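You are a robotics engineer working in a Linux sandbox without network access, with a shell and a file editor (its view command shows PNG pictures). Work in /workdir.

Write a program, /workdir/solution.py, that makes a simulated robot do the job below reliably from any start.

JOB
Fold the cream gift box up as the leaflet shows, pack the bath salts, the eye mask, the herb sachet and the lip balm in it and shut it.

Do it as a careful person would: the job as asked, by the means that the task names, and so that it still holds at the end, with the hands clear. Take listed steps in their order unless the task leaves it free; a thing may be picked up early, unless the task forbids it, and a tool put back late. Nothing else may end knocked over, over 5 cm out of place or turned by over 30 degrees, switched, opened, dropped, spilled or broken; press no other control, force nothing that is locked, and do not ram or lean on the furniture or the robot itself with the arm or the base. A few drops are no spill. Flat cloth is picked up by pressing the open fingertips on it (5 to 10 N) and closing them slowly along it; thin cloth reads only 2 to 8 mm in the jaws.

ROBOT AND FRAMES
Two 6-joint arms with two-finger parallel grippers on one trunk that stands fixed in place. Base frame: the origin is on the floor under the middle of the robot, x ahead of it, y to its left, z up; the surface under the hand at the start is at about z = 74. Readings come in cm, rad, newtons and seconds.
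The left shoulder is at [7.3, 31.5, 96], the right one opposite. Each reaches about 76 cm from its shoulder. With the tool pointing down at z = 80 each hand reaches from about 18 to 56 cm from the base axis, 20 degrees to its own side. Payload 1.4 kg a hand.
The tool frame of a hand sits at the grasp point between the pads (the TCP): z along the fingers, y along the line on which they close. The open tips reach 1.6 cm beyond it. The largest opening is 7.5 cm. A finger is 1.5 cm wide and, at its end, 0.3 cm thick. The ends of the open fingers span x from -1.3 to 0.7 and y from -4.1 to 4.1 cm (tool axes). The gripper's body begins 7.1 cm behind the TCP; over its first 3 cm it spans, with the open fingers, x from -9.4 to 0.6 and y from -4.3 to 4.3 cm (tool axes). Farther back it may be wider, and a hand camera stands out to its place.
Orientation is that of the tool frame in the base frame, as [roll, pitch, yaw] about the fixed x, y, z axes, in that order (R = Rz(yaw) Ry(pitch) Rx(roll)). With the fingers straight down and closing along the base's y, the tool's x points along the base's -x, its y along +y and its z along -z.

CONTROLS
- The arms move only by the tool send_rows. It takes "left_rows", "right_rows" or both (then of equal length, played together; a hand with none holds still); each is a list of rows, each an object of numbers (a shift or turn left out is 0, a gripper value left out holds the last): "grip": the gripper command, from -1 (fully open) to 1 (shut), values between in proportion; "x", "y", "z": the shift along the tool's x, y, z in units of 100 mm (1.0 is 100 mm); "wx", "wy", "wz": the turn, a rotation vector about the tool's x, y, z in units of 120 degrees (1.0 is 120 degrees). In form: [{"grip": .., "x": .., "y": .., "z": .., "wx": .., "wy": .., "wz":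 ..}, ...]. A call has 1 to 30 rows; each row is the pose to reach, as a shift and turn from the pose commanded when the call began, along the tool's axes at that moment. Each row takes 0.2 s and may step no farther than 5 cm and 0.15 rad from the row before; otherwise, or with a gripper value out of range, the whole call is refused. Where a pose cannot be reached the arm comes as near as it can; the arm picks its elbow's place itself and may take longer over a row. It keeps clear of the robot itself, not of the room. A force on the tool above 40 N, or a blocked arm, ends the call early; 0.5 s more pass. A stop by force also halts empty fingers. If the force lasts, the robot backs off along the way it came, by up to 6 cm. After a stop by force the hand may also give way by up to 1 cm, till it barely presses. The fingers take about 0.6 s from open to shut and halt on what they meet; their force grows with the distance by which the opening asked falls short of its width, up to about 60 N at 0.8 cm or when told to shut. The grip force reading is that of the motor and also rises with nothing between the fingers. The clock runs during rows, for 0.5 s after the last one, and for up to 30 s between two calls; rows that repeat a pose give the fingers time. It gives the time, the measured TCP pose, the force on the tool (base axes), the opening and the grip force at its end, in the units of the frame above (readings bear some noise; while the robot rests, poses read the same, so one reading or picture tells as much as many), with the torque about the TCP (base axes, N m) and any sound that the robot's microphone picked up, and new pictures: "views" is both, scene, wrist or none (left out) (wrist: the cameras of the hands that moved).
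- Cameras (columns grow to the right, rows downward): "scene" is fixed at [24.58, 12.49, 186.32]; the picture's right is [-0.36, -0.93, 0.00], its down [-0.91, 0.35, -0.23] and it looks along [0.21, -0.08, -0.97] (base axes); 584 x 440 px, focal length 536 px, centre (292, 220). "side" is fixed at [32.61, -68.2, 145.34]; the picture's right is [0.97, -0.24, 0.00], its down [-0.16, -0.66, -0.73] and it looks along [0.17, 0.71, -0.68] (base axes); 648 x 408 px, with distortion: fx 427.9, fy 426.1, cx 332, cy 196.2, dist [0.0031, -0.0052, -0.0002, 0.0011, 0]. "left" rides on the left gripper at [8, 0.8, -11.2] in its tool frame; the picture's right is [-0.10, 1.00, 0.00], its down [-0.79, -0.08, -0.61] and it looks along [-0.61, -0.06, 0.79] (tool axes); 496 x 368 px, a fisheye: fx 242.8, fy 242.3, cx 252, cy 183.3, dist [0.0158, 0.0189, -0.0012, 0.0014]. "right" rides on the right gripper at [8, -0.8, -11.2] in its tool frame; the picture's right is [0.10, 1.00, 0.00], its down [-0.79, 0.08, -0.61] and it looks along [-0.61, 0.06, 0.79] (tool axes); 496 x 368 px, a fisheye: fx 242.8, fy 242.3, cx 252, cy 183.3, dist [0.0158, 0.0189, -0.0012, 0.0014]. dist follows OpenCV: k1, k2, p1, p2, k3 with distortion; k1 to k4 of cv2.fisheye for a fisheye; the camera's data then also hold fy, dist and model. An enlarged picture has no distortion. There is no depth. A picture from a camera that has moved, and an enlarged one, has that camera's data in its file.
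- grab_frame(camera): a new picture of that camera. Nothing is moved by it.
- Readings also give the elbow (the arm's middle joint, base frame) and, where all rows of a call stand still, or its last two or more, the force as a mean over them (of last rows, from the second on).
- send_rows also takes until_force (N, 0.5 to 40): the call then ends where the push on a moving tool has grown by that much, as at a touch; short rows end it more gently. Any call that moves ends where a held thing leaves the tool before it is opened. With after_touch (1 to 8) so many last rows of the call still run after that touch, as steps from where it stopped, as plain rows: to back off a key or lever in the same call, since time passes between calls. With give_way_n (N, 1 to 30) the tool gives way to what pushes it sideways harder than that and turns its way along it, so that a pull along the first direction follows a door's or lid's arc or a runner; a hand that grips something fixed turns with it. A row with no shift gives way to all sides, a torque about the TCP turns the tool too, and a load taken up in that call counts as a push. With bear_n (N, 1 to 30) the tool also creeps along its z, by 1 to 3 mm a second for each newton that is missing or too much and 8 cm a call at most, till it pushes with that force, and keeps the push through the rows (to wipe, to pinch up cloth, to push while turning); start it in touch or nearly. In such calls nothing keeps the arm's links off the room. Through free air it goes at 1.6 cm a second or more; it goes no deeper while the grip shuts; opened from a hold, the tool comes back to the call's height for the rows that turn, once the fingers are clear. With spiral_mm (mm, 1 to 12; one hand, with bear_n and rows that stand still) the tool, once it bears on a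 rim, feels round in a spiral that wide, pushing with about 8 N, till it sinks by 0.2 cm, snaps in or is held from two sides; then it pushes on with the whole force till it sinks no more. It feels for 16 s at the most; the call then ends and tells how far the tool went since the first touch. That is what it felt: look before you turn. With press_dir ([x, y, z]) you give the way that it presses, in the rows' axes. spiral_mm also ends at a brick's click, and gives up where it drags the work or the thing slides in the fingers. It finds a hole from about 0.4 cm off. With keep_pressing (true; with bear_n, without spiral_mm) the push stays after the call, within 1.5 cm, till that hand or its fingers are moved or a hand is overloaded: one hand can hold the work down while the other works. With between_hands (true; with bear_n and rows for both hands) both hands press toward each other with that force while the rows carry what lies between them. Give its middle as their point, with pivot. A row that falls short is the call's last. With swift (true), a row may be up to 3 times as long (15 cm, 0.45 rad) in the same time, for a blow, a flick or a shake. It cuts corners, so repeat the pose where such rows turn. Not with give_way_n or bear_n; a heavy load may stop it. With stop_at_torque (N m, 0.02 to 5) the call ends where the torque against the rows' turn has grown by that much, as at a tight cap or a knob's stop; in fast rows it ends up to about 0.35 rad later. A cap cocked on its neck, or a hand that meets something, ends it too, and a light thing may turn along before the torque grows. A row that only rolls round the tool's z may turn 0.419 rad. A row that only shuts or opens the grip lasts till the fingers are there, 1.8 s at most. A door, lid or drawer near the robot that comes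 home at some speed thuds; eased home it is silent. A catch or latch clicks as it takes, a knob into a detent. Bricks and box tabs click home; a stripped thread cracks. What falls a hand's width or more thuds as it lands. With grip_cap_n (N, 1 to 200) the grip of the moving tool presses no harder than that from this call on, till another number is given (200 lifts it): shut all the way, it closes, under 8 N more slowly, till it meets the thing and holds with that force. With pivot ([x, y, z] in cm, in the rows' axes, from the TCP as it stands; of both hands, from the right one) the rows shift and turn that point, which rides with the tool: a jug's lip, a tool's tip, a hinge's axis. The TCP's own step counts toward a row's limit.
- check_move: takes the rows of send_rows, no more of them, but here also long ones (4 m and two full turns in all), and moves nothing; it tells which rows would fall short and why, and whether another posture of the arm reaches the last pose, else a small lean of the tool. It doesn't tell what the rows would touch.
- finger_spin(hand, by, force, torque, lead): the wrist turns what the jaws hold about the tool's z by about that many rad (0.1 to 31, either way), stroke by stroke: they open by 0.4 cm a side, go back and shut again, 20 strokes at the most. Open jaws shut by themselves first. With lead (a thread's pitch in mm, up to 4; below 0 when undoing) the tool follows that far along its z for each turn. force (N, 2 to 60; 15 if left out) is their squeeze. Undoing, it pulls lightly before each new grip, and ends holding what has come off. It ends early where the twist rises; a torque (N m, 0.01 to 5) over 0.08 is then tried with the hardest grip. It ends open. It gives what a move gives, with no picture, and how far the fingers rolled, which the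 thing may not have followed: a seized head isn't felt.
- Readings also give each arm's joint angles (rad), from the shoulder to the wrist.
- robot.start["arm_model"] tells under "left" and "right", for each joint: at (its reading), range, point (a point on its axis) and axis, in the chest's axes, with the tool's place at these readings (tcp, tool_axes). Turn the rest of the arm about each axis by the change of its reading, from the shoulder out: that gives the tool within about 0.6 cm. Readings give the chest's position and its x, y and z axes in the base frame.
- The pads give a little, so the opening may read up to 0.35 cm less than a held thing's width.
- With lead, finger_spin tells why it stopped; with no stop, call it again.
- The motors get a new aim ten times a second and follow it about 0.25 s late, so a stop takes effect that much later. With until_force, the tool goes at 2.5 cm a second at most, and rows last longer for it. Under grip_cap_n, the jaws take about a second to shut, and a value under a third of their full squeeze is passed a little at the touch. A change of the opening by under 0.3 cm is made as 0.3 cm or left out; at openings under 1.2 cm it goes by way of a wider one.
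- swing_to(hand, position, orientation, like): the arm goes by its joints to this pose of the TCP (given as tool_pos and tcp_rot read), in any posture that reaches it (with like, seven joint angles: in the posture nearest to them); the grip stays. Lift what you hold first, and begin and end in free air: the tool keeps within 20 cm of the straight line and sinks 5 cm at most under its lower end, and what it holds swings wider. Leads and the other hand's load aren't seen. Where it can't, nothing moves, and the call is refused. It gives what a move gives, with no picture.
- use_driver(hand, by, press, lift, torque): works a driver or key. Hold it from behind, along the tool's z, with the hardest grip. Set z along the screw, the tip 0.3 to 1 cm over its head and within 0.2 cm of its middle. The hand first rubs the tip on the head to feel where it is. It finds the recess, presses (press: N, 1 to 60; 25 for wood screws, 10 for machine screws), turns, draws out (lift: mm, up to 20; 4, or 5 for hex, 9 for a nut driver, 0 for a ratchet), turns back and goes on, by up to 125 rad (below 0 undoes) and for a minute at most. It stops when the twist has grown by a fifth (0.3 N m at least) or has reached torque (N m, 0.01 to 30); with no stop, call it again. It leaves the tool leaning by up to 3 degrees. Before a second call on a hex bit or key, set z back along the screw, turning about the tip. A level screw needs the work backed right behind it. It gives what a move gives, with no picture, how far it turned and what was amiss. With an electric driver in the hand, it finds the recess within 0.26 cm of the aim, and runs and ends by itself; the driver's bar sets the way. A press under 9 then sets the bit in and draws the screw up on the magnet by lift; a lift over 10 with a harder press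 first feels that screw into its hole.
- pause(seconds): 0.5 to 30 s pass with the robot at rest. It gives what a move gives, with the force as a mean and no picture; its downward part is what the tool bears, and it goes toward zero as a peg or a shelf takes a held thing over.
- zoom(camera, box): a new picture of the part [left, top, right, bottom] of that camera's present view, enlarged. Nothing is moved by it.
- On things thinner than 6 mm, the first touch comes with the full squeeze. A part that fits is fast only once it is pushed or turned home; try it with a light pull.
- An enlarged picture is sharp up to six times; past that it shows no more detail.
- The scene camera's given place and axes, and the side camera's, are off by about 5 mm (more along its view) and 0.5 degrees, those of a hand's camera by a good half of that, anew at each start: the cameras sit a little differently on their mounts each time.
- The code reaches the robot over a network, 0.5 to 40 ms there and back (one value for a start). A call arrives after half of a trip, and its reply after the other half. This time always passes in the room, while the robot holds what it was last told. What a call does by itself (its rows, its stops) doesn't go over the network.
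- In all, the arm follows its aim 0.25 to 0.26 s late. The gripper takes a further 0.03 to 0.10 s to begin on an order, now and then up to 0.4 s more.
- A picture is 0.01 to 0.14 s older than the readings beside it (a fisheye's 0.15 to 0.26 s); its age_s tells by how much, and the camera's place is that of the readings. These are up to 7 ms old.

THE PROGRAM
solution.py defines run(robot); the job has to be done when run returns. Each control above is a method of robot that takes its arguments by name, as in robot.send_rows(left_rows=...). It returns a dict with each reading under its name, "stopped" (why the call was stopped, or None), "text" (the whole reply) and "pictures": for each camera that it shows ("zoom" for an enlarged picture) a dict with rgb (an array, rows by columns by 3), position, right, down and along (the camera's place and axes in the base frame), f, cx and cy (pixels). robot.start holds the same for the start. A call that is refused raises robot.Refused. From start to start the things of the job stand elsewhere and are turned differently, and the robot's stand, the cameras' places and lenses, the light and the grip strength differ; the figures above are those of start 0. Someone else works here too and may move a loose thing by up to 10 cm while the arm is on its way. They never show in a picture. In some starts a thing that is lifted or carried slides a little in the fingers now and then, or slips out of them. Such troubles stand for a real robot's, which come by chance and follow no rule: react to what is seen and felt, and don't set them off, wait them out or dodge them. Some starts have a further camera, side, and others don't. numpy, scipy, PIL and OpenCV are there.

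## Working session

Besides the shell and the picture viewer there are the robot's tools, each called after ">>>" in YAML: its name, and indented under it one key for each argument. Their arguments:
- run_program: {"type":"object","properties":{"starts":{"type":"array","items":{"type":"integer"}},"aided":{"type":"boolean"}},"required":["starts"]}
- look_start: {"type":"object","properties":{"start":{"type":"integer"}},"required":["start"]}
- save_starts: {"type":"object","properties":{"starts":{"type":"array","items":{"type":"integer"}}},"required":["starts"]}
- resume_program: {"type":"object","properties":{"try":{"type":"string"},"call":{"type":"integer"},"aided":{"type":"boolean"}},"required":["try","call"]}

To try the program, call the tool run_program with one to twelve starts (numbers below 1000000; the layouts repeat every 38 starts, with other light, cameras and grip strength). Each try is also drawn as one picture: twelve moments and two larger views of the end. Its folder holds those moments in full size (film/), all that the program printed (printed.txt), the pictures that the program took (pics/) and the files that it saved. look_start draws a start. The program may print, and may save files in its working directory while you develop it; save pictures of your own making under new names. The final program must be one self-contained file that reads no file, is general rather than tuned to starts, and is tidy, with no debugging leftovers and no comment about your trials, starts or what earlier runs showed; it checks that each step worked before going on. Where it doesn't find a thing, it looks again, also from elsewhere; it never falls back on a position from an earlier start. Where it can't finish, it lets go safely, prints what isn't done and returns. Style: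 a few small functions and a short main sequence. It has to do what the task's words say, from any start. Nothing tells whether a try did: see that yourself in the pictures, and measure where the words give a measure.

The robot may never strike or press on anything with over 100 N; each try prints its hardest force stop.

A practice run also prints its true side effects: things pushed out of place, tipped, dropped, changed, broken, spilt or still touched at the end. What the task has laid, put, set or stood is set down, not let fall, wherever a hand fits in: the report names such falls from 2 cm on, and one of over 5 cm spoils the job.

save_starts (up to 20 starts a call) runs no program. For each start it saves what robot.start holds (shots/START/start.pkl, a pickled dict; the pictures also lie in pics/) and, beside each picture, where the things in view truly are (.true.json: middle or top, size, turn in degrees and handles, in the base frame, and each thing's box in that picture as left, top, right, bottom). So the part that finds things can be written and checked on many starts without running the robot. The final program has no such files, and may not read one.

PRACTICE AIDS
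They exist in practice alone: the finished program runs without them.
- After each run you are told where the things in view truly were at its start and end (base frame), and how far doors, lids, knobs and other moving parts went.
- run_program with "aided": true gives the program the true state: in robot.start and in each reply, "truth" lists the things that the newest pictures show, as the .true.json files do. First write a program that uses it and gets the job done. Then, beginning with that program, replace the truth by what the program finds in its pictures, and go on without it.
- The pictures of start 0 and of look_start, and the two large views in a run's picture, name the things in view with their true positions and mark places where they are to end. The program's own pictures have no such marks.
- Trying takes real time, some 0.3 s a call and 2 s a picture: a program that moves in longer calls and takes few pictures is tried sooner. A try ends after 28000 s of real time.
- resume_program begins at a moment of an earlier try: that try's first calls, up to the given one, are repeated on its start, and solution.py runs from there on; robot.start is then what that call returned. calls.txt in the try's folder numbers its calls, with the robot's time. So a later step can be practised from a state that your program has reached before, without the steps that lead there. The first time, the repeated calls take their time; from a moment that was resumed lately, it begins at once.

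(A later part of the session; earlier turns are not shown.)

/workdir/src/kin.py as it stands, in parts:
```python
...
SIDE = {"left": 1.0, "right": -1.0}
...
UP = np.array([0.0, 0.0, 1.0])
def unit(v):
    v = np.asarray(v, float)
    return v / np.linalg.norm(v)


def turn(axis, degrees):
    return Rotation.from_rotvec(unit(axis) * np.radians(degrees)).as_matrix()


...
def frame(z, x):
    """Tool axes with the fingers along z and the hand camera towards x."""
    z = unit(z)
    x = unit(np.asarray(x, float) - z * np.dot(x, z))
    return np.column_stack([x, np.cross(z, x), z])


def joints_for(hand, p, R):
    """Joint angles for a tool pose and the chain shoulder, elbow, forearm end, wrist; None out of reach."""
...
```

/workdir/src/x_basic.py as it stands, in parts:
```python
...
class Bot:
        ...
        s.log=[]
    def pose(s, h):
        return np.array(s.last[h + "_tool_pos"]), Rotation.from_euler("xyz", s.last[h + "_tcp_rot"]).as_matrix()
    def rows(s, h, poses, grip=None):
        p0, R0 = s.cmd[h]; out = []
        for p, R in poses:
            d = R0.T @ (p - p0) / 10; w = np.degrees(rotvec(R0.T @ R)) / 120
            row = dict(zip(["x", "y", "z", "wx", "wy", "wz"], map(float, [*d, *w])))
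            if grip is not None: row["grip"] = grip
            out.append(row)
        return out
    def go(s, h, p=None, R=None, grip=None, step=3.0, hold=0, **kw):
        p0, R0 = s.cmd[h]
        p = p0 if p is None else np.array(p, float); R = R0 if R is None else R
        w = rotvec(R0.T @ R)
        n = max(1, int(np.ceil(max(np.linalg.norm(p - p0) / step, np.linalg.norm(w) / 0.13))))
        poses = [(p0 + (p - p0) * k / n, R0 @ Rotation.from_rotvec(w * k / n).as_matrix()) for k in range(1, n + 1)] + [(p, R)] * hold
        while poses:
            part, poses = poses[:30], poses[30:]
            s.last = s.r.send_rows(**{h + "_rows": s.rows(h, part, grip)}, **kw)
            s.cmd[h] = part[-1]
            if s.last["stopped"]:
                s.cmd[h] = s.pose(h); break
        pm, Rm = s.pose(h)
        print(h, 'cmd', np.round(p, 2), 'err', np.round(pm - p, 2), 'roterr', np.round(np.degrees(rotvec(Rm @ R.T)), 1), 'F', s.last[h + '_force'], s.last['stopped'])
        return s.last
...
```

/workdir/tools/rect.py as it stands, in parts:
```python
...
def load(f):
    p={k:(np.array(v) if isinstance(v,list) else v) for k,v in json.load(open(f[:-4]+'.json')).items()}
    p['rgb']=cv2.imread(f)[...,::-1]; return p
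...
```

View /workdir/v/a.png

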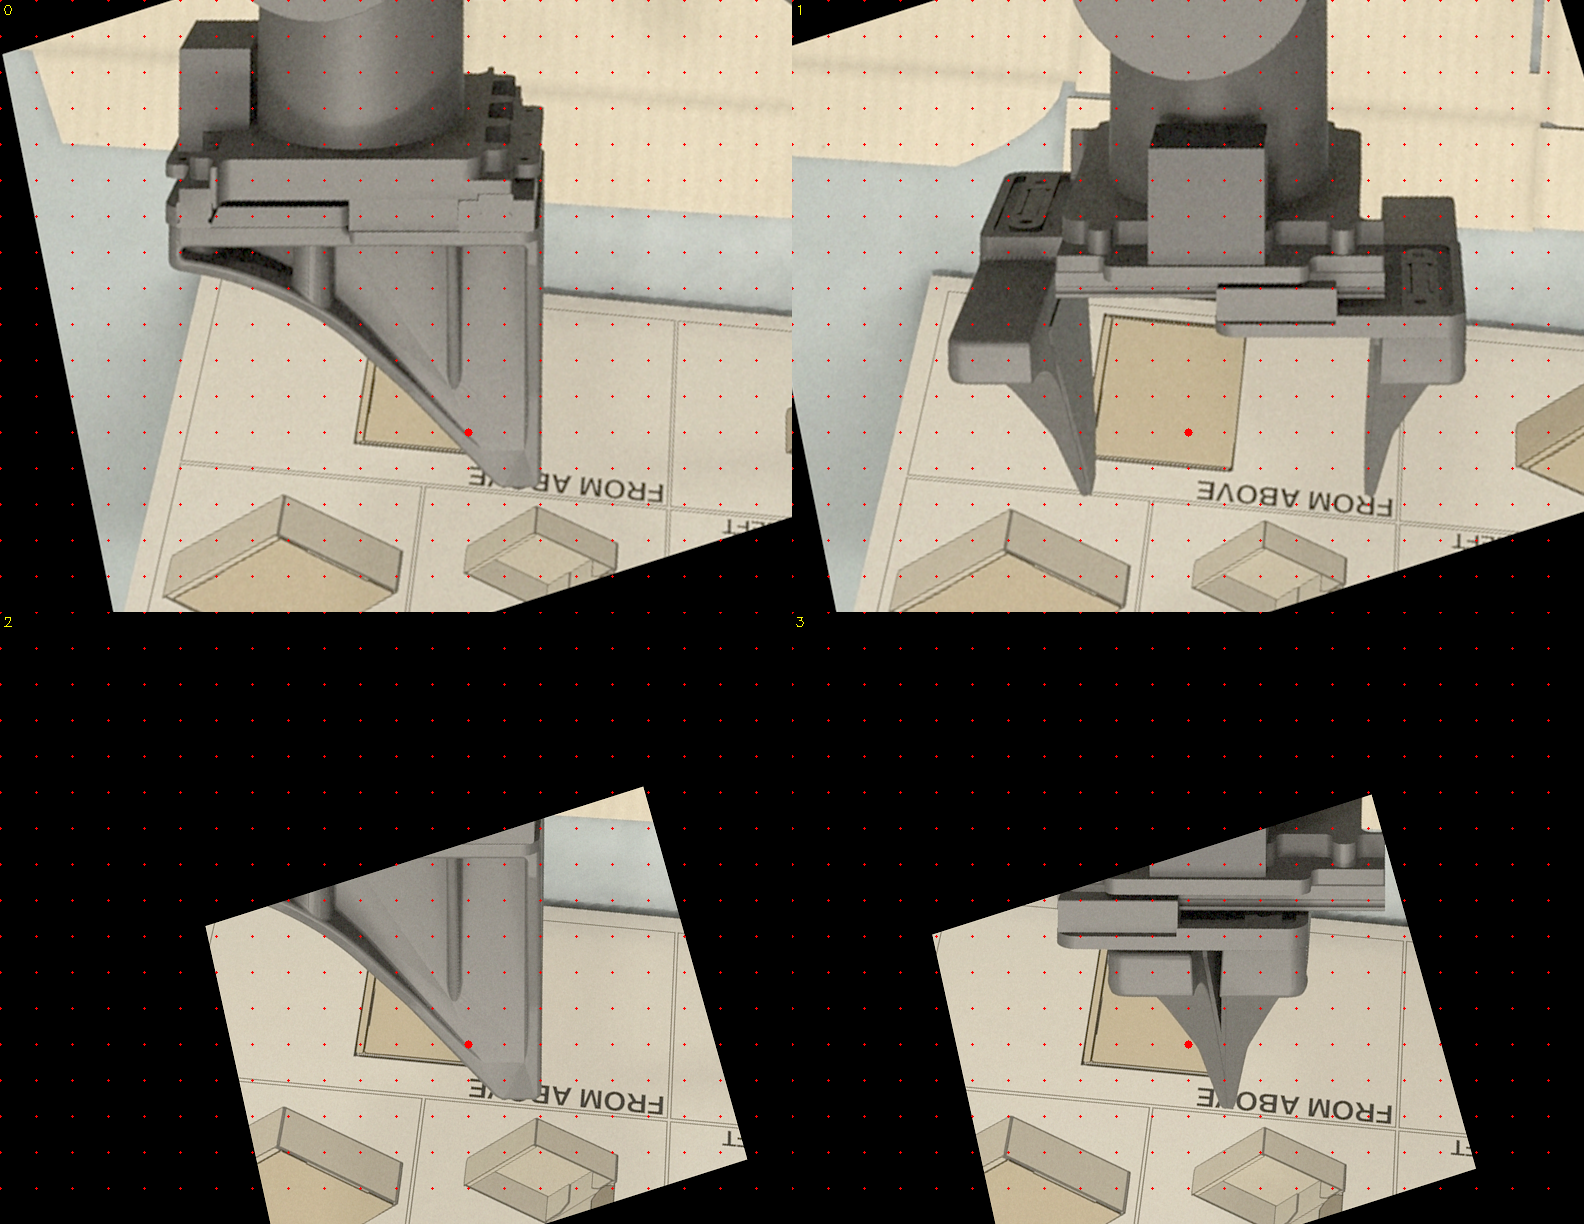

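```bash
cd /workdir; cat >> src/x_basic.py <<'EOF'
TIP=1.6
def state(b, cam='scene'):
    r=b.r.grab_frame(camera=cam)
    T={t['name']:t for t in r['truth']}
    bx=T.get('cream gift box')
    print('  STATE', bx and (bx['centre'],bx['yaw'],bx['tilt']), {n[15:]:t['now'] for n,t in T.items() if 'now' in t and abs(t['now'])>0.5})
    return T
class BoxF:
    def __init__(s,T):
        t=T['cream gift box']; s.c=np.array(t['centre'])*[1,1,0]+[0,0,74]; s.R=turn(UP,t['yaw'])
    def p(s,v): return s.c+s.R@np.asarray(v,float)
    def d(s,v): return s.R@np.asarray(v,float)
def tip(b,h,p,R=None,**kw):
    R=b.cmd[h][1] if R is None else R
    return b.go(h,np.asarray(p)-TIP*R[:,2],R,**kw)
def tips(b,h,pts,Rs=None,grip=None,**kw):
    Rs=Rs or [b.cmd[h][1]]*len(pts)
    poses=[(np.asarray(p)-TIP*R[:,2],R) for p,R in zip(pts,Rs)]
    b.last=b.r.send_rows(**{h+'_rows':b.rows(h,poses,grip)},**kw)
    b.cmd[h]=poses[-1]
    if b.last['stopped']: b.cmd[h]=b.pose(h)
    pm,Rm=b.pose(h)
    print(h,'path err',np.round(pm-poses[-1][0],2),'F',b.last[h+'_force'],b.last['stopped'])
def tipnow(b,h):
    p,R=b.pose(h); return p+TIP*R[:,2]
def lean(az,tilt,xaz):
    """hand leaning towards azimuth az (body is on that side) by tilt, camera towards azimuth xaz (base frame)"""
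    a=np.array([np.cos(np.radians(az)),np.sin(np.radians(az)),0]); x=np.array([np.cos(np.radians(xaz)),np.sin(np.radians(xaz)),0])
    return turn(np.cross(UP,a),tilt)@frame(-UP,x)
EOF
cat > src/x2.py <<'EOF'
def run(robot):
    b = Bot(robot)
    B=BoxF({t['name']:t for t in robot.start['truth']})
    b.go('right',[30,-25,95],grip=1)
    RL=lean(110,35,110)
    tip(b,'left',B.p([0,-5,8]),RL,grip=1)
    tip(b,'left',B.p([0,-5,2]))
    r=tip(b,'left',B.p([0,-5,-1.5]),until_force=8,step=0.5); print(r['text'])
    print(tipnow(b,'left'))
    r=b.go('left',hold=5,bear_n=10,keep_pressing=True); print(r['text'])
    RR=lean(-150,30,-90)
    tip(b,'right',B.p([15,3,6]),RR)
    tip(b,'right',B.p([15,3,1.5]),RR)
    r=tip(b,'right',B.p([15,3,-1.5]),until_force=4,step=0.3); 
    print(tipnow(b,'right')); z0=tipnow(b,'right')[2]-74
    state(b,'side')
    tip(b,'right',B.p([13.2,3,z0+0.05]),step=0.4)
    state(b,'side')
    def arc(a,r): return B.p([8.65+r*np.cos(np.radians(a)),3,z0+r*np.sin(np.radians(a))])
    tips(b,'right',[arc(a,4.5-a/30*0.7) for a in range(3,31,3)]); state(b,'side')
    tips(b,'right',[arc(a,3.8) for a in range(33,61,3)]); state(b,'side')
    for A in (60,80,100,120):
        tips(b,'right',[arc(a,3.8) for a in range(30,A+1,5)]); state(b,'side')
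        tips(b,'right',[arc(a,3.8) for a in range(A,14,-5)]); state(b,'side')
    robot.pause(seconds=20); state(b,'side')
EOF
cat src/kin.py src/x_basic.py src/x2.py > solution.py
```

```text
(no output)
```

>>> run_program:
  starts: [15]
  aided: true

```text
start 15: the program ran to its end; ended at 71 s after 33 calls; force stops 0; side effects: gift box is still touched; picture: runs/005_start15/film.png
truly, at the start (base frame, cm): cream gift box middle [41.4, -5.6, 74.1], turned 176.0 degrees; bath salts middle [44.3, 23.8, 76.2], turned -63.0 degrees; cream gift box inside top [41.4, -5.8, 74.3], turned 176.0 degrees; eye mask middle [51.4, 26.5, 76.1], turned -68.0 degrees; herb sachet middle [65.3, 32.7, 76.1], turned -69.0 degrees; lip balm middle [58.2, 30.0, 76.2], turned -62.0 degrees; cream gift box right side middle [30.3, -4.8, 74.1], turned to -0.0 degrees (shut 90.0, open 0.0); cream gift box right front ear middle [31.2, 5.7, 74.1], turned to -0.0 degrees (shut 90.0, open 0.0); cream gift box right back ear middle [29.5, -15.1, 74.1], turned to 0.0 degrees (shut 90.0, open 0.0); cream gift box front wall middle [42.2, 4.7, 74.1], turned to -0.0 degrees (shut 90.0, open 0.0); cream gift box back wall middle [40.6, -16.0, 74.1], turned to -0.0 degrees (shut 90.0, open 0.0); cream gift box inner wall middle [42.7, 10.2, 74.1], turned to 0.0 degrees (shut 90.0, open 0.0); cream gift box wall top middle [42.4, 7.5, 74.1], turned to -0.0 degrees (shut 90.0, open 0.0); cream gift box right lid wing middle [29.8, -25.3, 74.1], turned to 0.0 degrees (shut 90.0, open 0.0); gift board middle [54.7, 28.4, 74.6], turned -66.0 degrees; cream gift box lid middle [39.8, -25.8, 74.1], turned to 0.0 degrees (shut 90.0, open 0.0)
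truly, at the end (base frame, cm): cream gift box middle [43.4, -8.0, 74.1], turned 173.0 degrees; bath salts middle [44.3, 23.8, 76.2], turned -63.0 degrees; cream gift box inside top [43.4, -8.2, 74.3], turned 173.0 degrees; eye mask middle [51.4, 26.5, 76.1], turned -68.0 degrees; herb sachet middle [65.3, 32.7, 76.1], turned -69.0 degrees; lip balm middle [58.2, 30.0, 76.2], turned -62.0 degrees; cream gift box right side middle [32.4, -6.7, 74.2], turned to 0.0 degrees (shut 90.0, open 0.0); cream gift box front wall middle [44.6, 2.3, 74.2], turned to 0.0 degrees (shut 90.0, open 0.0); cream gift box wall top middle [44.9, 5.0, 74.2], turned to -0.0 degrees (shut 90.0, open 0.0); cream gift box right back ear middle [31.2, -17.0, 74.2], turned to 0.0 degrees (shut 90.0, open 0.0); cream gift box inner wall middle [45.3, 7.8, 74.2], turned to -0.0 degrees (shut 90.0, open 0.0); cream gift box left front ear middle [55.7, 1.1, 74.2], turned to 0.0 degrees (shut 90.0, open 0.0); cream gift box left side middle [54.5, -9.3, 74.2], turned to 0.0 degrees (shut 90.0, open 0.0); cream gift box right front ear middle [33.6, 3.7, 74.2], turned to 0.0 degrees (shut 90.0, open 0.0); cream gift box back wall middle [42.2, -18.3, 74.1], turned to -0.0 degrees (shut 90.0, open 0.0); cream gift box right lid wing middle [31.0, -27.3, 74.2], turned to 0.0 degrees (shut 90.0, open 0.0)
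truly, parts that move: cream gift box right side turns from 90 (shut) to 0 (open) degrees: -0 at the start, -0 to -0 on the way, 0 at the end; cream gift box right front ear turns from 90 (shut) to 0 (open) degrees: -0 at the start, -0 to -0 on the way, 0 at the end; cream gift box right back ear turns from 90 (shut) to 0 (open) degrees: 0 at the start, 0 to 0 on the way, 0 at the end; cream gift box front wall turns from 90 (shut) to 0 (open) degrees: -0 at the start, -0 to -0 on the way, 0 at the end; cream gift box back wall turns from 90 (shut) to 0 (open) degrees: -0 at the start, -0 to -0 on the way, -0 at the end; cream gift box inner wall turns from 90 (shut) to 0 (open) degrees: 0 at the start, 0 to 0 on the way, -0 at the end; cream gift box wall top turns from 90 (shut) to 0 (open) degrees: -0 at the start, -0 to -0 on the way, -0 at the end; cream gift box right lid wing turns from 90 (shut) to 0 (open) degrees: 0 at the start, 0 to 0 on the way, 0 at the end
0.94 -1.08 -0.1 ] roterr [-0.8 -1.  -0.1] F [-2.8, 3.6, 4.7] None
clock: 9.6
left_tool_pos: [43.34, -1.02, 75.57]
left_tcp_rot: [3.105, 0.654, 1.913]
left_force: [-2.8, 3.6, 4.7]
left_mean force: [-4.62, 5.22, 5.49]
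left_still pressing with: 10
left_moment: [0.05, -0.01, -0.06]
left_width: 0.0
left_finger_force: 39.2
left_joint angles: [0.627, 0.766, 0.0, 1.805, -0.012, 1.251, -0.494]
left_elbow: [22.5, 18.1, 114.99]
right_tool_pos: [30.01, -25.01, 95.04]
right_tcp_rot: [-3.124, -0.007, 3.141]
right_force: [-0.2, -0.1, 0.2]
right_mean force: [0.03, 0.24, 0.15]
right_moment: [0.0, 0.04, -0.02]
right_width: 0.0
right_finger_force: 41.6
right_joint angles: [0.183, 0.079, 0.0, 1.862, 1.211, 1.587, 0.183]
right_elbow: [10.01, -29.29, 122.3]
left joints allow a turn about the tool's z of: [1.571, -2.618]
chest position: [0.01, 0.0, 96.0]
chest axes: [[1.0, 0.0, 0.0001], [0.0, 1.0, 0.0], [-0.0001, 0.0, 1.0]]
right cmd [25.53 -7.95 81.39] err [0.13 0.05 0.23] roterr [ 0.2  1.1 -0.8] F [0.6, -0.3, 2.0] None
right cmd [25.53 -7.95 76.89] err [-0.    0.12  0.32] roterr [ 0.3  1.  -0.7] F [1.4, -0.1, 3.0] None
right cmd [25.53 -7.95 73.89] err [-0.11 -0.02  0.09] roterr [-0.   1.1 -0.6] F [0.3, 0.8, 2.1] None
[26.09020345 -7.57854795 72.58086004]
  STATE ([43.4, -8.0, 74.1], 173.0, 0) {}
right cmd [27.33 -8.07 74.02] err [-0.29 -0.39 -0.01] roterr [-0.7  0.5 -0.7] F [-2.1, -0.5, 1.6] None
  STATE ([43.4, -8.0, 74.1], 173.0, 0) {}
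right path err [-0.68 -0.61 -0.65] F [-1.6, 0.6, -3.9] None
  STATE ([43.4, -8.0, 74.1], 173.0, 0) {}
right path err [-1.87 -0.78 -1.55] F [-3.5, 0.7, -5.3] None
  STATE ([43.4, -8.0, 74.1], 173.0, 0) {}
right path err [-0.67 -0.25 -0.62] F [0.3, 0.6, -2.4] None
  STATE ([43.4, -8.0, 74.1], 173.0, 0) {}
right path err [ 0.31 -0.01  0.8 ] F [-2.9, -2.4, 10.0] None
  STATE ([43.4, -8.0, 74.1], 173.0, 0) {}
right path err [-0.38 -0.44 -0.49] F [-1.1, -0.5, -1.7] None
  STATE ([43.4, -8.0, 74.1], 173.0, 0) {}
right path err [ 0.34 -0.03  0.79] F [-2.3, -1.8, 10.8] None
  STATE ([43.4, -8.0, 74.1], 173.0, 0) {}
right path err [-0.23 -0.24  0.03] F [-2.4, -2.2, 1.1] None
  STATE ([43.4, -8.0, 74.1], 173.0, 0) {}
right path err [0.33 0.04 0.8 ] F [-1.5, -2.0, 7.7] None
  STATE ([43.4, -8.0, 74.1], 173.0, 0) {}
right path err [-0.39 -0.43 -0.1 ] F [-2.7, -2.1, 1.7] None
  STATE ([43.4, -8.0, 74.1], 173.0, 0) {}
right path err [0.33 0.04 0.81] F [-2.3, -1.2, 9.3] None
  STATE ([43.4, -8.0, 74.1], 173.0, 0) {}
  STATE ([43.4, -8.0, 74.1], 173.0, 0) {}
```

```bash
cd /workdir; head -c 1500 runs/005_start15/printed.txt
```

```text
right cmd [ 30. -25.  95.] err [0.07 0.02 0.14] roterr [-0.6  0.6 -0.4] F [4.9, 1.3, 1.8] None
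left cmd [41.43  0.25 83.31] err [0.04 0.54 0.25] roterr [0.6 0.3 1.2] F [-4.6, 4.0, 1.8] None
left cmd [41.43  0.25 77.31] err [0.49 0.13 0.62] roterr [-0.1 -0.5  0.9] F [-2.6, 1.0, 3.0] None
left cmd [41.43  0.25 73.81] err [ 0.97 -0.19  1.86] roterr [-0.9 -1.5  1. ] F [0.6, -0.5, 0.1] stopped in row 7 (left hand): the force on the tool changed by as much as was asked; the commanded pose now lies on the row's line, as far along as the tool got
clock: 7.9
left_tool_pos: [42.4, 0.06, 75.67]
left_tcp_rot: [3.119, 0.635, 1.924]
left_force: [0.6, -0.5, 0.1]
left_moment: [0.02, -0.03, 0.02]
left_width: 0.0
left_finger_force: 39.2
left_joint angles: [0.62, 0.733, 0.0, 1.854, -0.003, 1.25, -0.499]
left_elbow: [22.01, 18.6, 115.6]
right_tool_pos: [30.01, -25.01, 95.04]
right_tcp_rot: [-3.124, -0.007, 3.141]
right_force: [-1.0, 1.1, -0.2]
right_moment: [-0.02, 0.01, 0.01]
right_width: 0.0
right_finger_force: 41.5
right_joint angles: [0.183, 0.079, 0.0, 1.862, 1.211, 1.587, 0.183]
right_elbow: [10.01, -29.29, 122.3]
left joints allow a turn about the tool's z of: [1.571, -2.618]
chest position: [0.01, 0.0, 96.0]
chest axes: [[1.0, 0.0, 0.0], [0.0, 1.0, 0.0], [0.0, 0.0, 1.0]]
stopped in row 7 (left hand): the force on the tool changed by as much as was asked; the commanded pose now lies on the row's line, as far along as the tool got
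[42.76212349 -0.81776639 74.38221402]
left cmd [4.240e+01 6
```

View /workdir/runs/005_start15/film.png

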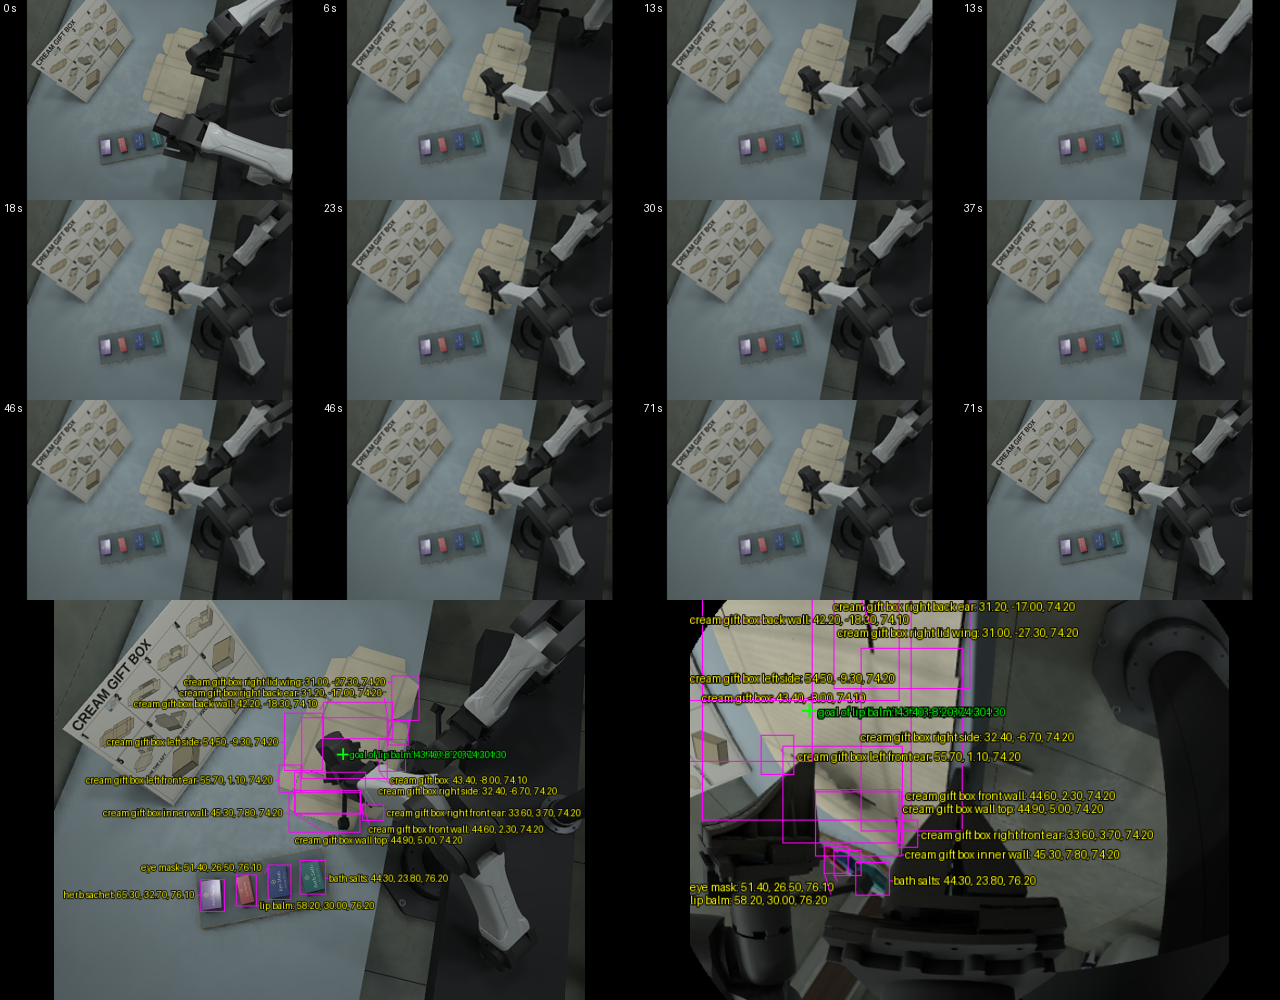

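```bash
cd /workdir; python3 - <<'EOF'
s=open('src/x_basic.py').read()
s=s.replace("""        pm, Rm = s.pose(h)
        print(h, 'cmd'""","""        pm, Rm = s.pose(h); s.rec()
        if s.verbose: print(h, 'cmd'""")
s=s.replace("""    def pose(s, h):""","""    verbose=True
    def rec(s):
        s.log.append((dict(s.cmd),{k:v for k,v in s.last.items() if k not in('pictures','text')}))
        pickle.dump(s.log,open('log.pkl','wb'))
    def pose(s, h):""")
s=s.replace("pm,Rm=b.pose(h)\n","pm,Rm=b.pose(h); b.rec()\n")
open('src/x_basic.py','w').write(s)
EOF
cat > src/x3.py <<'EOF'
def run(robot):
    b = Bot(robot); b.verbose=False
    rng=np.random.default_rng(0)
    b.go('left',[30,50,100],grip=1)
    b.go('right',[30,-25,95],grip=1)
    for k in range(25):
        R=lean(rng.uniform(-180,-90),rng.uniform(0,35),rng.uniform(-200,-80))
        tip(b,'right',[rng.uniform(25,42),rng.uniform(-35,0),rng.uniform(82,90)],R)
    # small steps
    R=lean(-120,25,-120)
    tip(b,'right',[35,-50,85],R)
    for d in ([0.1,0,0],[0,0.1,0],[0,0,0.1]):
        for sg in (1,-1):
            for k in range(12): b.go('right',b.cmd['right'][0]+sg*np.array(d))
    tip(b,'right',[35,-50,76],R)
    for k in range(16): b.go('right',b.cmd['right'][0]+[0,0,-0.25])
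    for k in range(16): b.go('right',b.cmd['right'][0]+[0,0,0.25])
EOF
cat src/kin.py src/x_basic.py src/x3.py > solution.py
```

```text
(no output)
```

>>> run_program:
  starts: [37]

```text
start 37: the program ran to its end; ended at 141 s after 133 calls; force stops 0; side effects: none; picture: runs/006_start37/film.png
truly, at the start (base frame, cm): cream gift box middle [34.3, -6.1, 74.1], turned 176.0 degrees; bath salts middle [38.8, 39.3, 76.2], turned -179.0 degrees; cream gift box inside top [34.3, -6.3, 74.3], turned 176.0 degrees; eye mask middle [38.2, 31.7, 76.1], turned 176.0 degrees; herb sachet middle [37.7, 16.5, 76.1], turned 175.0 degrees; lip balm middle [38.3, 24.1, 76.2], turned -178.0 degrees; gift board middle [38.4, 27.9, 74.6], turned 178.0 degrees; cream gift box right side middle [23.3, -5.3, 74.1], turned to 0.0 degrees (shut 90.0, open 0.0); cream gift box right front ear middle [24.0, 5.1, 74.1], turned to -0.0 degrees (shut 90.0, open 0.0); cream gift box front wall middle [35.1, 4.2, 74.1], turned to -0.0 degrees (shut 90.0, open 0.0); cream gift box right back ear middle [22.5, -15.6, 74.1], turned to 0.0 degrees (shut 90.0, open 0.0); cream gift box wall top middle [35.3, 7.0, 74.1], turned to -0.0 degrees (shut 90.0, open 0.0); cream gift box back wall middle [33.6, -16.5, 74.1], turned to -0.0 degrees (shut 90.0, open 0.0); cream gift box inner wall middle [35.5, 9.7, 74.1], turned to 0.0 degrees (shut 90.0, open 0.0); cream gift box left side middle [45.4, -6.9, 74.1], turned to 0.0 degrees (shut 90.0, open 0.0); cream gift box left front ear middle [46.2, 3.6, 74.1], turned to -0.0 degrees (shut 90.0, open 0.0)
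truly, at the end (base frame, cm): cream gift box middle [34.3, -6.1, 74.1], turned 176.0 degrees; bath salts middle [38.8, 39.3, 76.2], turned -179.0 degrees; cream gift box inside top [34.3, -6.3, 74.3], turned 176.0 degrees; eye mask middle [38.2, 31.7, 76.1], turned 176.0 degrees; herb sachet middle [37.7, 16.5, 76.1], turned 175.0 degrees; lip balm middle [38.3, 24.1, 76.2], turned -178.0 degrees; cream gift box lid flap middle [32.3, -35.7, 74.1], turned to 0.0 degrees (shut 90.0, open 0.0); cream gift box lid middle [32.9, -26.3, 74.1], turned to 0.0 degrees (shut 90.0, open 0.0); cream gift box left lid wing middle [42.9, -27.3, 74.1], turned to 0.0 degrees (shut 90.0, open 0.0); cream gift box right lid wing middle [22.8, -25.9, 74.1], turned to 0.0 degrees (shut 90.0, open 0.0); cream gift box back wall middle [33.6, -16.5, 74.1], turned to -0.0 degrees (shut 90.0, open 0.0); cream gift box left back ear middle [44.7, -17.2, 74.1], turned to 0.0 degrees (shut 90.0, open 0.0); gift board middle [38.4, 27.9, 74.6], turned 178.0 degrees; cream gift box right back ear middle [22.5, -15.6, 74.1], turned to 0.0 degrees (shut 90.0, open 0.0); cream gift box left side middle [45.4, -6.9, 74.1], turned to 0.0 degrees (shut 90.0, open 0.0)
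truly, parts that move: cream gift box right side turns from 90 (shut) to 0 (open) degrees: 0 at the start, 0 to 0 on the way, 0 at the end; cream gift box right front ear turns from 90 (shut) to 0 (open) degrees: -0 at the start, -0 to -0 on the way, -0 at the end; cream gift box front wall turns from 90 (shut) to 0 (open) degrees: -0 at the start, -0 to -0 on the way, -0 at the end; cream gift box right back ear turns from 90 (shut) to 0 (open) degrees: 0 at the start, 0 to 0 on the way, 0 at the end; cream gift box wall top turns from 90 (shut) to 0 (open) degrees: -0 at the start, -0 to -0 on the way, -0 at the end; cream gift box back wall turns from 90 (shut) to 0 (open) degrees: -0 at the start, -0 to -0 on the way, -0 at the end; cream gift box inner wall turns from 90 (shut) to 0 (open) degrees: 0 at the start, 0 to 0 on the way, 0 at the end; cream gift box left side turns from 90 (shut) to 0 (open) degrees: 0 at the start, 0 to 0 on the way, 0 at the end
```

```bash
cd /workdir; ls runs/006_start37; cat >> src/kin.py <<'EOF'


def jacobian(hand, p, R, at=None):
    """Motion of a point on the tool (cm) and turn of the tool (rad) for a radian of each joint."""
    q, (shoulder, elbow, fore, wrist) = joints_for(hand, p, R)
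    s = -SIDE[hand]
    n = np.array([-s * np.sin(q[0]), np.cos(q[0]), 0.0])
    u = unit(wrist - fore)
    axes = [s * UP, n, n, n, s * np.cross(n, u), -s * R[:, 2]]
    points = [np.array([6.0, 30.0 * SIDE[hand], 96.0]), shoulder, elbow, fore, wrist, wrist]
    at = p if at is None else at
    return np.array([np.r_[np.cross(a, at - o), a] for a, o in zip(axes, points)]).T
EOF
python3 - <<'EOF'
import sys; sys.path.insert(0,'/workdir/src')
from kin import *
import pickle
np.set_printoptions(precision=2,suppress=True,linewidth=170)
for h in SIDE:
    p=np.array([35,5.,80]);R=frame([0.2,0.3,-1],[-1,0.3,0]);J=jacobian(h,p,R)
    d=np.array([.01,.02,-.01,.001,-.002,.001])
    dq=joints_for(h,p+d[:3],Rotation.from_rotvec(d[3:]).as_matrix()@R)[0]-joints_for(h,p,R)[0]
    print(1e3*J@dq)
L=pickle.load(open('runs/006_start37/log.pkl','rb'))
D=[];Tq=[]
for k,(cmd,r) in enumerate(L[1:]):
    h='right'
    qc=joints_for(h,*cmd[h])[0]
    p=np.array(r[h+'_tool_pos']);R=Rotation.from_euler('xyz',r[h+'_tcp_rot']).as_matrix()
    q=np.delete(r[h+'_joint angles'],2)
    J=jacobian(h,p,R);J[:3]/=100
    tau=J.T@np.r_[r[h+'_force'],r[h+'_moment']]
    D.append(qc-q);Tq.append(tau)
    if k<8 or k>=26 and (k<39 or k>98): print(k,(qc-q)*1000,tau,p-cmd[h][0],r[h+'_force'])
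D=np.array(D);Tq=np.array(Tq)
for j in range(6):
    print(j,np.polyfit(D[:,j],Tq[:,j],1),np.corrcoef(D[:,j],Tq[:,j])[0,1], D[:98,j].std(),D[:98,j].mean())
EOF
```

```text
calls.txt
film
film.png
log.pkl
pics
printed.txt
solution.py
[13.41 31.38 -5.93  1.54 -1.19 -1.69]
[12.02 26.67 -7.66  1.31 -1.53 -0.57]
0 [ -6.93  -9.35  -0.54  -2.28  -7.46 -14.51] [ 0.04 -0.52 -1.75 -1.   -0.09 -0.12] [-0.08  0.09 -0.2 ] [4.7, 1.4, 2.3]
1 [ 6.63 13.75  0.84 -3.11  5.67 11.32] [-0.08  0.    0.62  0.65  0.03  0.13] [ 0.09 -0.1   0.4 ] [-1.2, -2.1, 0.8]
2 [ -7.35  19.7  -17.24  -6.41 -10.77 -15.44] [-0.02  0.36  1.07  0.76  0.05 -0.1 ] [-0.59 -0.13  0.19] [-2.5, -1.5, 0.2]
3 [  3.58  -3.64 -10.59  -1.57   6.68  -6.45] [ 0.23  0.89  1.91  1.09 -0.17 -0.1 ] [-0.26 -0.26 -0.28] [-3.9, -3.4, -1.7]
4 [ -6.96 -10.86   8.9  -14.9    4.78   2.92] [ 0.05 -0.35 -1.46 -0.97 -0.12 -0.08] [-0.26  0.12 -0.05] [3.2, 2.7, 0.4]
5 [ -1.1    9.3  -10.77   8.39  -5.99  -7.36] [ 0.22  1.03  2.96  2.02 -0.18 -0.44] [-0.07 -0.07  0.12] [-7.9, -3.3, -1.3]
6 [ -5.05 -13.46  10.33 -10.29  -7.91   7.3 ] [ 0.02 -0.31 -1.4  -1.    0.05 -0.02] [-0.03  0.02 -0.2 ] [4.0, 1.6, -0.3]
7 [  1.61 -10.62  12.71 -13.04  -8.28 -10.57] [-0.29  0.06 -0.06 -0.01  0.23  0.01] [ 0.14 -0.13 -0.03] [0.9, -0.4, -0.1]
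26 [ -0.66  17.48 -17.28  10.52   4.33  -7.39] [ 0.35  0.31  0.64  0.4  -0.15 -0.13] [-0.09  0.18  0.16] [-0.5, 1.8, -0.4]
27 [ -2.84  13.94 -17.9   10.86   4.17  -5.4 ] [-0.18 -0.05  0.22  0.23  0.08 -0.05] [-0.05  0.27  0.11] [-1.1, 0.2, 0.4]
28 [ -1.03  15.41 -16.55   9.22   4.02  -3.42] [ 0.02  0.1   1.23  1.05  0.   -0.17] [-0.1   0.23  0.12] [-3.5, 2.5, 0.9]
29 [  0.77  13.88 -16.21   8.58   3.87  -1.44] [ 0.23  0.92  2.23  1.43  0.   -0.27] [-0.13  0.17  0.15] [-4.4, 4.0, -1.1]
30 [  1.56  13.36 -10.88   4.96   3.72   0.52] [ 0.03  0.3   0.81  0.51  0.02 -0.04] [-0.06  0.09  0.21] [-1.9, 1.3, -0.4]
31 [  1.35  13.85 -11.57   5.34   3.58   2.48] [ 0.16  0.47  1.58  1.11 -0.02 -0.17] [-0.07  0.1   0.22] [-3.6, 3.0, -0.2]
32 [ 1.13 12.34 -8.27  3.74  3.44  3.43] [-0.09  0.08  1.    0.82  0.1  -0.12] [-0.02  0.03  0.26] [-3.1, 1.8, 0.6]
33 [ 0.9  11.84 -9.99  4.15  3.29  5.37] [-0.14  0.53  1.48  0.96  0.13 -0.13] [-0.1   0.04  0.2 ] [-3.8, 2.1, -0.6]
34 [  2.66  14.35 -13.73   4.58   3.16   5.3 ] [-0.15  0.7   1.63  1.01  0.15 -0.14] [-0.15  0.06  0.23] [-3.9, 2.1, -1.0]
35 [ 3.42 12.87 -8.48  4.01  3.02  7.23] [-0.09  0.22  0.64  0.4   0.15  0.02] [-0.09  0.02  0.26] [-1.9, 0.7, -0.3]
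36 [  1.16  15.39 -12.24   4.46   2.88   5.14] [-0.18  0.35  0.95  0.64  0.13 -0.07] [-0.11  0.09  0.28] [-2.6, 1.0, -0.3]
37 [  2.9   16.91 -16.03   4.92   2.75   7.05] [ 0.22  0.64  1.57  1.   -0.03 -0.12] [-0.19  0.11  0.23] [-3.2, 2.8, -0.8]
38 [  1.64  15.45 -12.82   3.39   2.62   5.96] [ 0.1   0.42  1.36  0.93  0.05 -0.1 ] [-0.1   0.12  0.26] [-3.3, 2.4, -0.3]
99 [-4.66 14.08 13.46 -8.82  4.33 -5.39] [ 0.11 -1.2  -1.32 -0.45 -0.15  0.09] [ 0.52 -0.17  0.72] [2.0, -1.1, 2.6]
100 [ -2.66  13.16  11.58 -10.02   4.33  -5.39] [-0.13 -0.44 -0.18  0.09 -0.01 -0.01] [ 0.42 -0.18  0.69] [-0.4, -0.2, 1.5]
101 [-4.66 14.31  6.61 -7.19  4.33 -5.39] [-0.16 -0.72 -1.18 -0.6  -0.05  0.1 ] [ 0.4  -0.08  0.64] [1.9, -1.9, 0.8]
102 [-2.66 13.51  8.55 -8.32  4.33 -5.39] [ 0.44 -0.46 -0.24  0.06 -0.26  0.  ] [ 0.35 -0.13  0.62] [0.8, 0.9, 1.5]
103 [-0.66 10.77  8.39 -8.42  4.33 -3.39] [ 0.1  -0.46 -0.5  -0.13 -0.11  0.03] [ 0.34 -0.16  0.57] [0.9, -0.4, 1.1]
104 [-2.66 12.09  3.13 -2.49  4.33 -5.39] [-0.12 -0.83 -1.21 -0.57 -0.04  0.08] [ 0.29 -0.07  0.44] [1.9, -1.7, 1.1]
105 [-0.66 13.46  4.79 -4.52  4.33 -3.39] [-0.23 -0.61 -0.49 -0.09  0.01 -0.01] [ 0.28 -0.1   0.56] [0.1, -0.8, 1.6]
106 [-0.66 12.9   6.34 -5.51  4.33 -3.39] [-0.13 -0.51 -0.13  0.16 -0.04 -0.07] [ 0.29 -0.14  0.52] [-0.5, 0.0, 1.9]
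107 [-0.66 14.39  0.81 -3.47  4.33 -3.39] [ 0.13 -0.48 -0.27  0.06 -0.15 -0.03] [ 0.26 -0.07  0.49] [0.4, 0.2, 1.6]
108 [-0.66 14.94  2.18 -6.39  4.33 -3.39] [-0.31 -0.28 -0.08  0.11  0.1  -0.07] [ 0.23 -0.11  0.56] [-0.6, -0.5, 1.1]
109 [-0.66 16.54  3.46 -8.27  4.33 -3.39] [ 0.27 -1.18 -0.64  0.08 -0.25 -0.04] [ 0.28 -0.12  0.68] [0.7, 0.5, 3.7]
110 [ -0.66  23.2    4.64 -15.11   4.33  -3.39] [-0.05 -1.02 -0.1   0.41 -0.11 -0.12] [ 0.29 -0.12  0.91] [-1.1, 0.8, 4.0]
111 [ -0.66  29.91   5.73 -22.91   4.33  -3.39] [ 0.36 -2.04 -0.76  0.3  -0.35  0.03] [ 0.29 -0.13  1.14] [-0.3, 1.2, 6.7]
112 [ -0.66  36.68   6.72 -28.67   4.33  -3.39] [-0.06 -2.31 -0.43  0.68 -0.16 -0.06] [ 0.31 -0.15  1.37] [-2.3, 1.3, 8.4]
113 [  1.34  41.49   7.62 -36.38   4.33  -3.39] [ 0.26 -2.27 -0.    1.07 -0.26 -0.18] [ 0.29 -0.16  1.59] [-2.6, 2.7, 9.3]
114 [  1.34  48.36   8.42 -44.06   4.33  -3.39] [ 0.08 -3.28 -0.42  1.14 -0.29 -0.18] [ 0.3  -0.16  1.83] [-3.3, 2.6, 12.4]
115 [ -0.66  55.28   9.13 -49.69   4.33  -3.39] [ 0.07 -3.78 -0.9   0.95 -0.35 -0.08] [ 0.3  -0.12  2.04] [-2.9, 2.1, 13.4]
116 [ -0.66  48.36   8.42 -44.06   4.33  -3.39] [-0.13 -3.16 -0.43  1.11 -0.24 -0.19] [ 0.3  -0.13  1.81] [-3.4, 2.0, 12.0]
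117 [ -2.66  41.49   7.62 -36.38   4.33  -3.39] [-0.33 -2.93 -0.78  0.7  -0.06 -0.07] [ 0.32 -0.1   1.58] [-2.7, 0.6, 10.3]
118 [ -0.66  36.68   6.72 -28.67   4.33  -3.39] [-0.24 -2.87 -1.2   0.38 -0.16 -0.09] [ 0.3  -0.11  1.35] [-1.1, 0.0, 9.4]
119 [ -2.66  29.91   5.73 -22.91   4.33  -3.39] [-0.13 -2.57 -1.28  0.18 -0.18 -0.05] [ 0.32 -0.08  1.11] [-0.3, -0.2, 8.0]
120 [ -0.66  23.2    4.64 -16.11   4.33  -3.39] [ 0.11 -1.48 -0.37  0.39 -0.18 -0.08] [ 0.28 -0.12  0.89] [-0.8, 1.0, 5.3]
121 [-2.66 16.54  3.46 -8.27  4.33 -3.39] [-0.58 -1.86 -1.31 -0.22  0.15  0.09] [ 0.31 -0.07  0.67] [-0.3, -2.0, 4.9]
122 [-2.66  9.94  2.18 -0.39  4.33 -3.39] [ 0.18 -1.09 -0.11  0.38 -0.18 -0.03] [ 0.31 -0.04  0.43] [-1.0, 1.3, 4.1]
123 [ 1.34  5.39  0.81  3.53  4.33 -3.39] [-0.   -0.75 -1.32 -0.73 -0.07  0.11] [ 0.22 -0.09  0.21] [2.5, -1.7, 0.4]
124 [-2.66 -1.1  -0.66  9.49  4.33 -5.39] [-0.17 -0.3  -0.59 -0.35  0.04  0.03] [ 0.25 -0.03 -0.02] [0.9, -1.1, 0.0]
125 [-2.66 -5.54 -2.21 16.48  4.33 -3.39] [ 0.2  -0.47 -1.44 -0.94 -0.18  0.11] [ 0.24 -0.03 -0.25] [3.7, -1.7, -0.9]
126 [ -0.66 -11.91  -3.87  11.51   4.33  -3.39] [-0.24 -0.03 -0.98 -0.83  0.05  0.13] [ 0.01  0.15 -0.46] [2.1, -2.2, -2.0]
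127 [ -0.66 -17.23  -3.61   7.58   4.33  -3.39] [ 0.16  0.18 -0.52 -0.55 -0.07  0.09] [-0.21  0.27 -0.61] [1.9, -0.7, -1.9]
128 [ -0.66 -14.49  -5.45   5.68   4.33  -3.39] [ 0.14  0.61  0.33 -0.04 -0.06  0.02] [-0.25  0.33 -0.55] [0.2, 0.3, -1.9]
129 [  1.34 -13.69  -7.39   4.81   4.33  -3.39] [ 0.28  0.74  0.66  0.17 -0.13 -0.03] [-0.31  0.35 -0.56] [-0.2, 1.2, -1.8]
130 [ -0.66 -12.84  -9.42   8.98   4.33  -5.39] [-0.15  0.63  0.35 -0.05  0.07 -0.01] [-0.26  0.4  -0.6 ] [-0.3, -0.2, -2.0]
131 [ -0.66 -11.92 -11.54   5.18   4.33  -5.39] [ 0.28  0.94  0.46 -0.12 -0.11  0.03] [-0.34  0.44 -0.57] [0.6, 0.6, -3.1]
0 [-26.58   0.01] -0.3091055142777211 0.0036038912534515698 -0.0016707901095714774
1 [-32.07   0.01] -0.510295677176373 0.010516665575117896 0.002565359889555276
2 [-98.07  -0.12] -0.7878763026145811 0.009662760380104366 -0.003649203529817163
3 [4.84 0.15] 0.0722726963062981 0.006714288468750353 0.0005261550158375711
4 [-5.13 -0.05] -0.17070398993117059 0.004888655892455066 0.0019395035211597616
5 [8.26 0.  ] 0.39502071020699775 0.0071278162449322545 -0.0029919423559521914
```

```bash
cd /workdir; sed -i 's/s \* np.cross(n, u), -s \* R\[:, 2\]\]/s * np.cross(n, u), s * R[:, 2]]/' src/kin.py
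python3 - <<'EOF'
import sys; sys.path.insert(0,'/workdir/src')
from kin import *
import pickle
np.set_printoptions(precision=2,suppress=True,linewidth=170)
for h in SIDE:
    p=np.array([35,5.,80]);R=frame([0.2,0.3,-1],[-1,0.3,0]);J=jacobian(h,p,R)
    d=np.array([.01,.02,-.01,.001,-.002,.001])
    dq=joints_for(h,p+d[:3],Rotation.from_rotvec(d[3:]).as_matrix()@R)[0]-joints_for(h,p,R)[0]
    print(1e3*J@dq)
L=pickle.load(open('runs/006_start37/log.pkl','rb'))
D=[];Tq=[]
for k,(cmd,r) in enumerate(L[1:]):
    h='right'
    qc=joints_for(h,*cmd[h])[0]
    p=np.array(r[h+'_tool_pos']);R=Rotation.from_euler('xyz',r[h+'_tcp_rot']).as_matrix()
    q=np.delete(r[h+'_joint angles'],2)
    J=jacobian(h,p,R);J[:3]/=100
    tau=J.T@np.r_[r[h+'_force'],r[h+'_moment']]
    D.append(qc-q);Tq.append(tau)
    if k in range(105,124,2): print(k,(qc-q)*1000,tau,r[h+'_force'],r[h+'_moment'], J.T@[0,0,10,0,0,0])
D=np.array(D);Tq=np.array(Tq)
for j in range(6):
    print(j,np.polyfit(D[:,j],Tq[:,j],1),np.corrcoef(D[:,j],Tq[:,j])[0,1], D[:98,j].std(),D[:98,j].mean(),np.abs(D[:98,j]).max())
print(np.array([np.array(r['right_tool_pos'])-c['right'][0] for c,r in L[27:99]]).reshape(6,12,3)[:,::2].reshape(6,-1))
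EOF
```

```text
[ 10.    20.   -10.03   1.    -2.     1.  ]
[ 10.02  20.01 -10.05   1.    -2.     1.  ]
105 [-0.66 13.46  4.79 -4.52  4.33 -3.39] [-0.23 -0.61 -0.49 -0.09  0.01  0.01] [0.1, -0.8, 1.6] [0.05, 0.01, -0.02] [ 0.   -3.34 -1.81  0.09 -0.3  -0.01]
107 [-0.66 14.39  0.81 -3.47  4.33 -3.39] [ 0.13 -0.48 -0.27  0.06 -0.15  0.03] [0.4, 0.2, 1.6] [0.08, 0.05, -0.01] [ 0.   -3.34 -1.77  0.09 -0.3  -0.01]
109 [-0.66 16.54  3.46 -8.27  4.33 -3.39] [ 0.27 -1.18 -0.64  0.08 -0.25  0.04] [0.7, 0.5, 3.7] [0.06, 0.08, -0.02] [ 0.   -3.35 -1.76  0.09 -0.3  -0.01]
111 [ -0.66  29.91   5.73 -22.91   4.33  -3.39] [ 0.36 -2.04 -0.76  0.3  -0.35 -0.03] [-0.3, 1.2, 6.7] [0.02, -0.02, 0.07] [ 0.   -3.35 -1.76  0.09 -0.3  -0.01]
113 [  1.34  41.49   7.62 -36.38   4.33  -3.39] [ 0.26 -2.27 -0.    1.07 -0.26  0.18] [-2.6, 2.7, 9.3] [0.0, 0.11, 0.02] [ 0.   -3.35 -1.76  0.09 -0.3  -0.01]
115 [ -0.66  55.28   9.13 -49.69   4.33  -3.39] [ 0.07 -3.78 -0.9   0.95 -0.35  0.08] [-2.9, 2.1, 13.4] [-0.02, -0.02, 0.06] [ 0.   -3.35 -1.75  0.09 -0.31 -0.01]
117 [ -2.66  41.49   7.62 -36.38   4.33  -3.39] [-0.33 -2.93 -0.78  0.7  -0.06  0.07] [-2.7, 0.6, 10.3] [-0.01, 0.03, 0.05] [ 0.   -3.35 -1.76  0.09 -0.31 -0.01]
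119 [ -2.66  29.91   5.73 -22.91   4.33  -3.39] [-0.13 -2.57 -1.28  0.18 -0.18  0.05] [-0.3, -0.2, 8.0] [0.05, 0.07, -0.01] [ 0.   -3.35 -1.76  0.08 -0.31 -0.01]
121 [-2.66 16.54  3.46 -8.27  4.33 -3.39] [-0.58 -1.86 -1.31 -0.22  0.15 -0.09] [-0.3, -2.0, 4.9] [-0.01, 0.0, 0.06] [ 0.   -3.35 -1.76  0.09 -0.3  -0.01]
123 [ 1.34  5.39  0.81  3.53  4.33 -3.39] [-0.   -0.75 -1.32 -0.73 -0.07 -0.11] [2.5, -1.7, 0.4] [-0.01, 0.0, -0.03] [ 0.   -3.34 -1.76  0.09 -0.3  -0.  ]
0 [-26.58   0.01] -0.3091055142777211 0.0036038912534515698 -0.0016707901095714774 0.011172562241463124
1 [-32.07   0.01] -0.510295677176373 0.010516665575117896 0.002565359889555276 0.01970201428445867
2 [-98.07  -0.12] -0.7878763026145811 0.009662760380104366 -0.003649203529817163 0.017904444534178277
3 [4.84 0.15] 0.0722726963062981 0.006714288468750353 0.0005261550158375711 0.014902541781924183
4 [-5.13 -0.05] -0.17070398993117059 0.004888655892455066 0.0019395035211597616 0.012482088388733326
5 [-8.26 -0.  ] -0.39502071020699775 0.0071278162449322545 -0.0029919423559521914 0.01544420322793566
[[-0.09  0.18  0.16 -0.1   0.23  0.12 -0.06  0.09  0.21 -0.02  0.03  0.26 -0.15  0.06  0.23 -0.11  0.09  0.28]
 [-0.1   0.12  0.26  0.03  0.04  0.28  0.21 -0.05  0.27  0.33 -0.04  0.23  0.3   0.09  0.08  0.18  0.13 -0.1 ]
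 [ 0.09  0.32 -0.3   0.05  0.17 -0.27  0.04  0.11 -0.27 -0.06  0.04 -0.25 -0.04 -0.02 -0.27 -0.04 -0.07 -0.28]
 [-0.04 -0.1  -0.28 -0.06  0.1  -0.29 -0.11  0.23 -0.29 -0.17  0.36 -0.28 -0.04  0.35 -0.12  0.04  0.33  0.03]
 [-0.01  0.33  0.15 -0.07  0.31  0.04 -0.03  0.3   0.01 -0.05  0.3  -0.09 -0.03  0.28 -0.12 -0.02  0.27 -0.18]
 [-0.09  0.29 -0.29 -0.07  0.27 -0.11 -0.04  0.23  0.09  0.11  0.16  0.26  0.11  0.1   0.46  0.24 -0.    0.59]]
```

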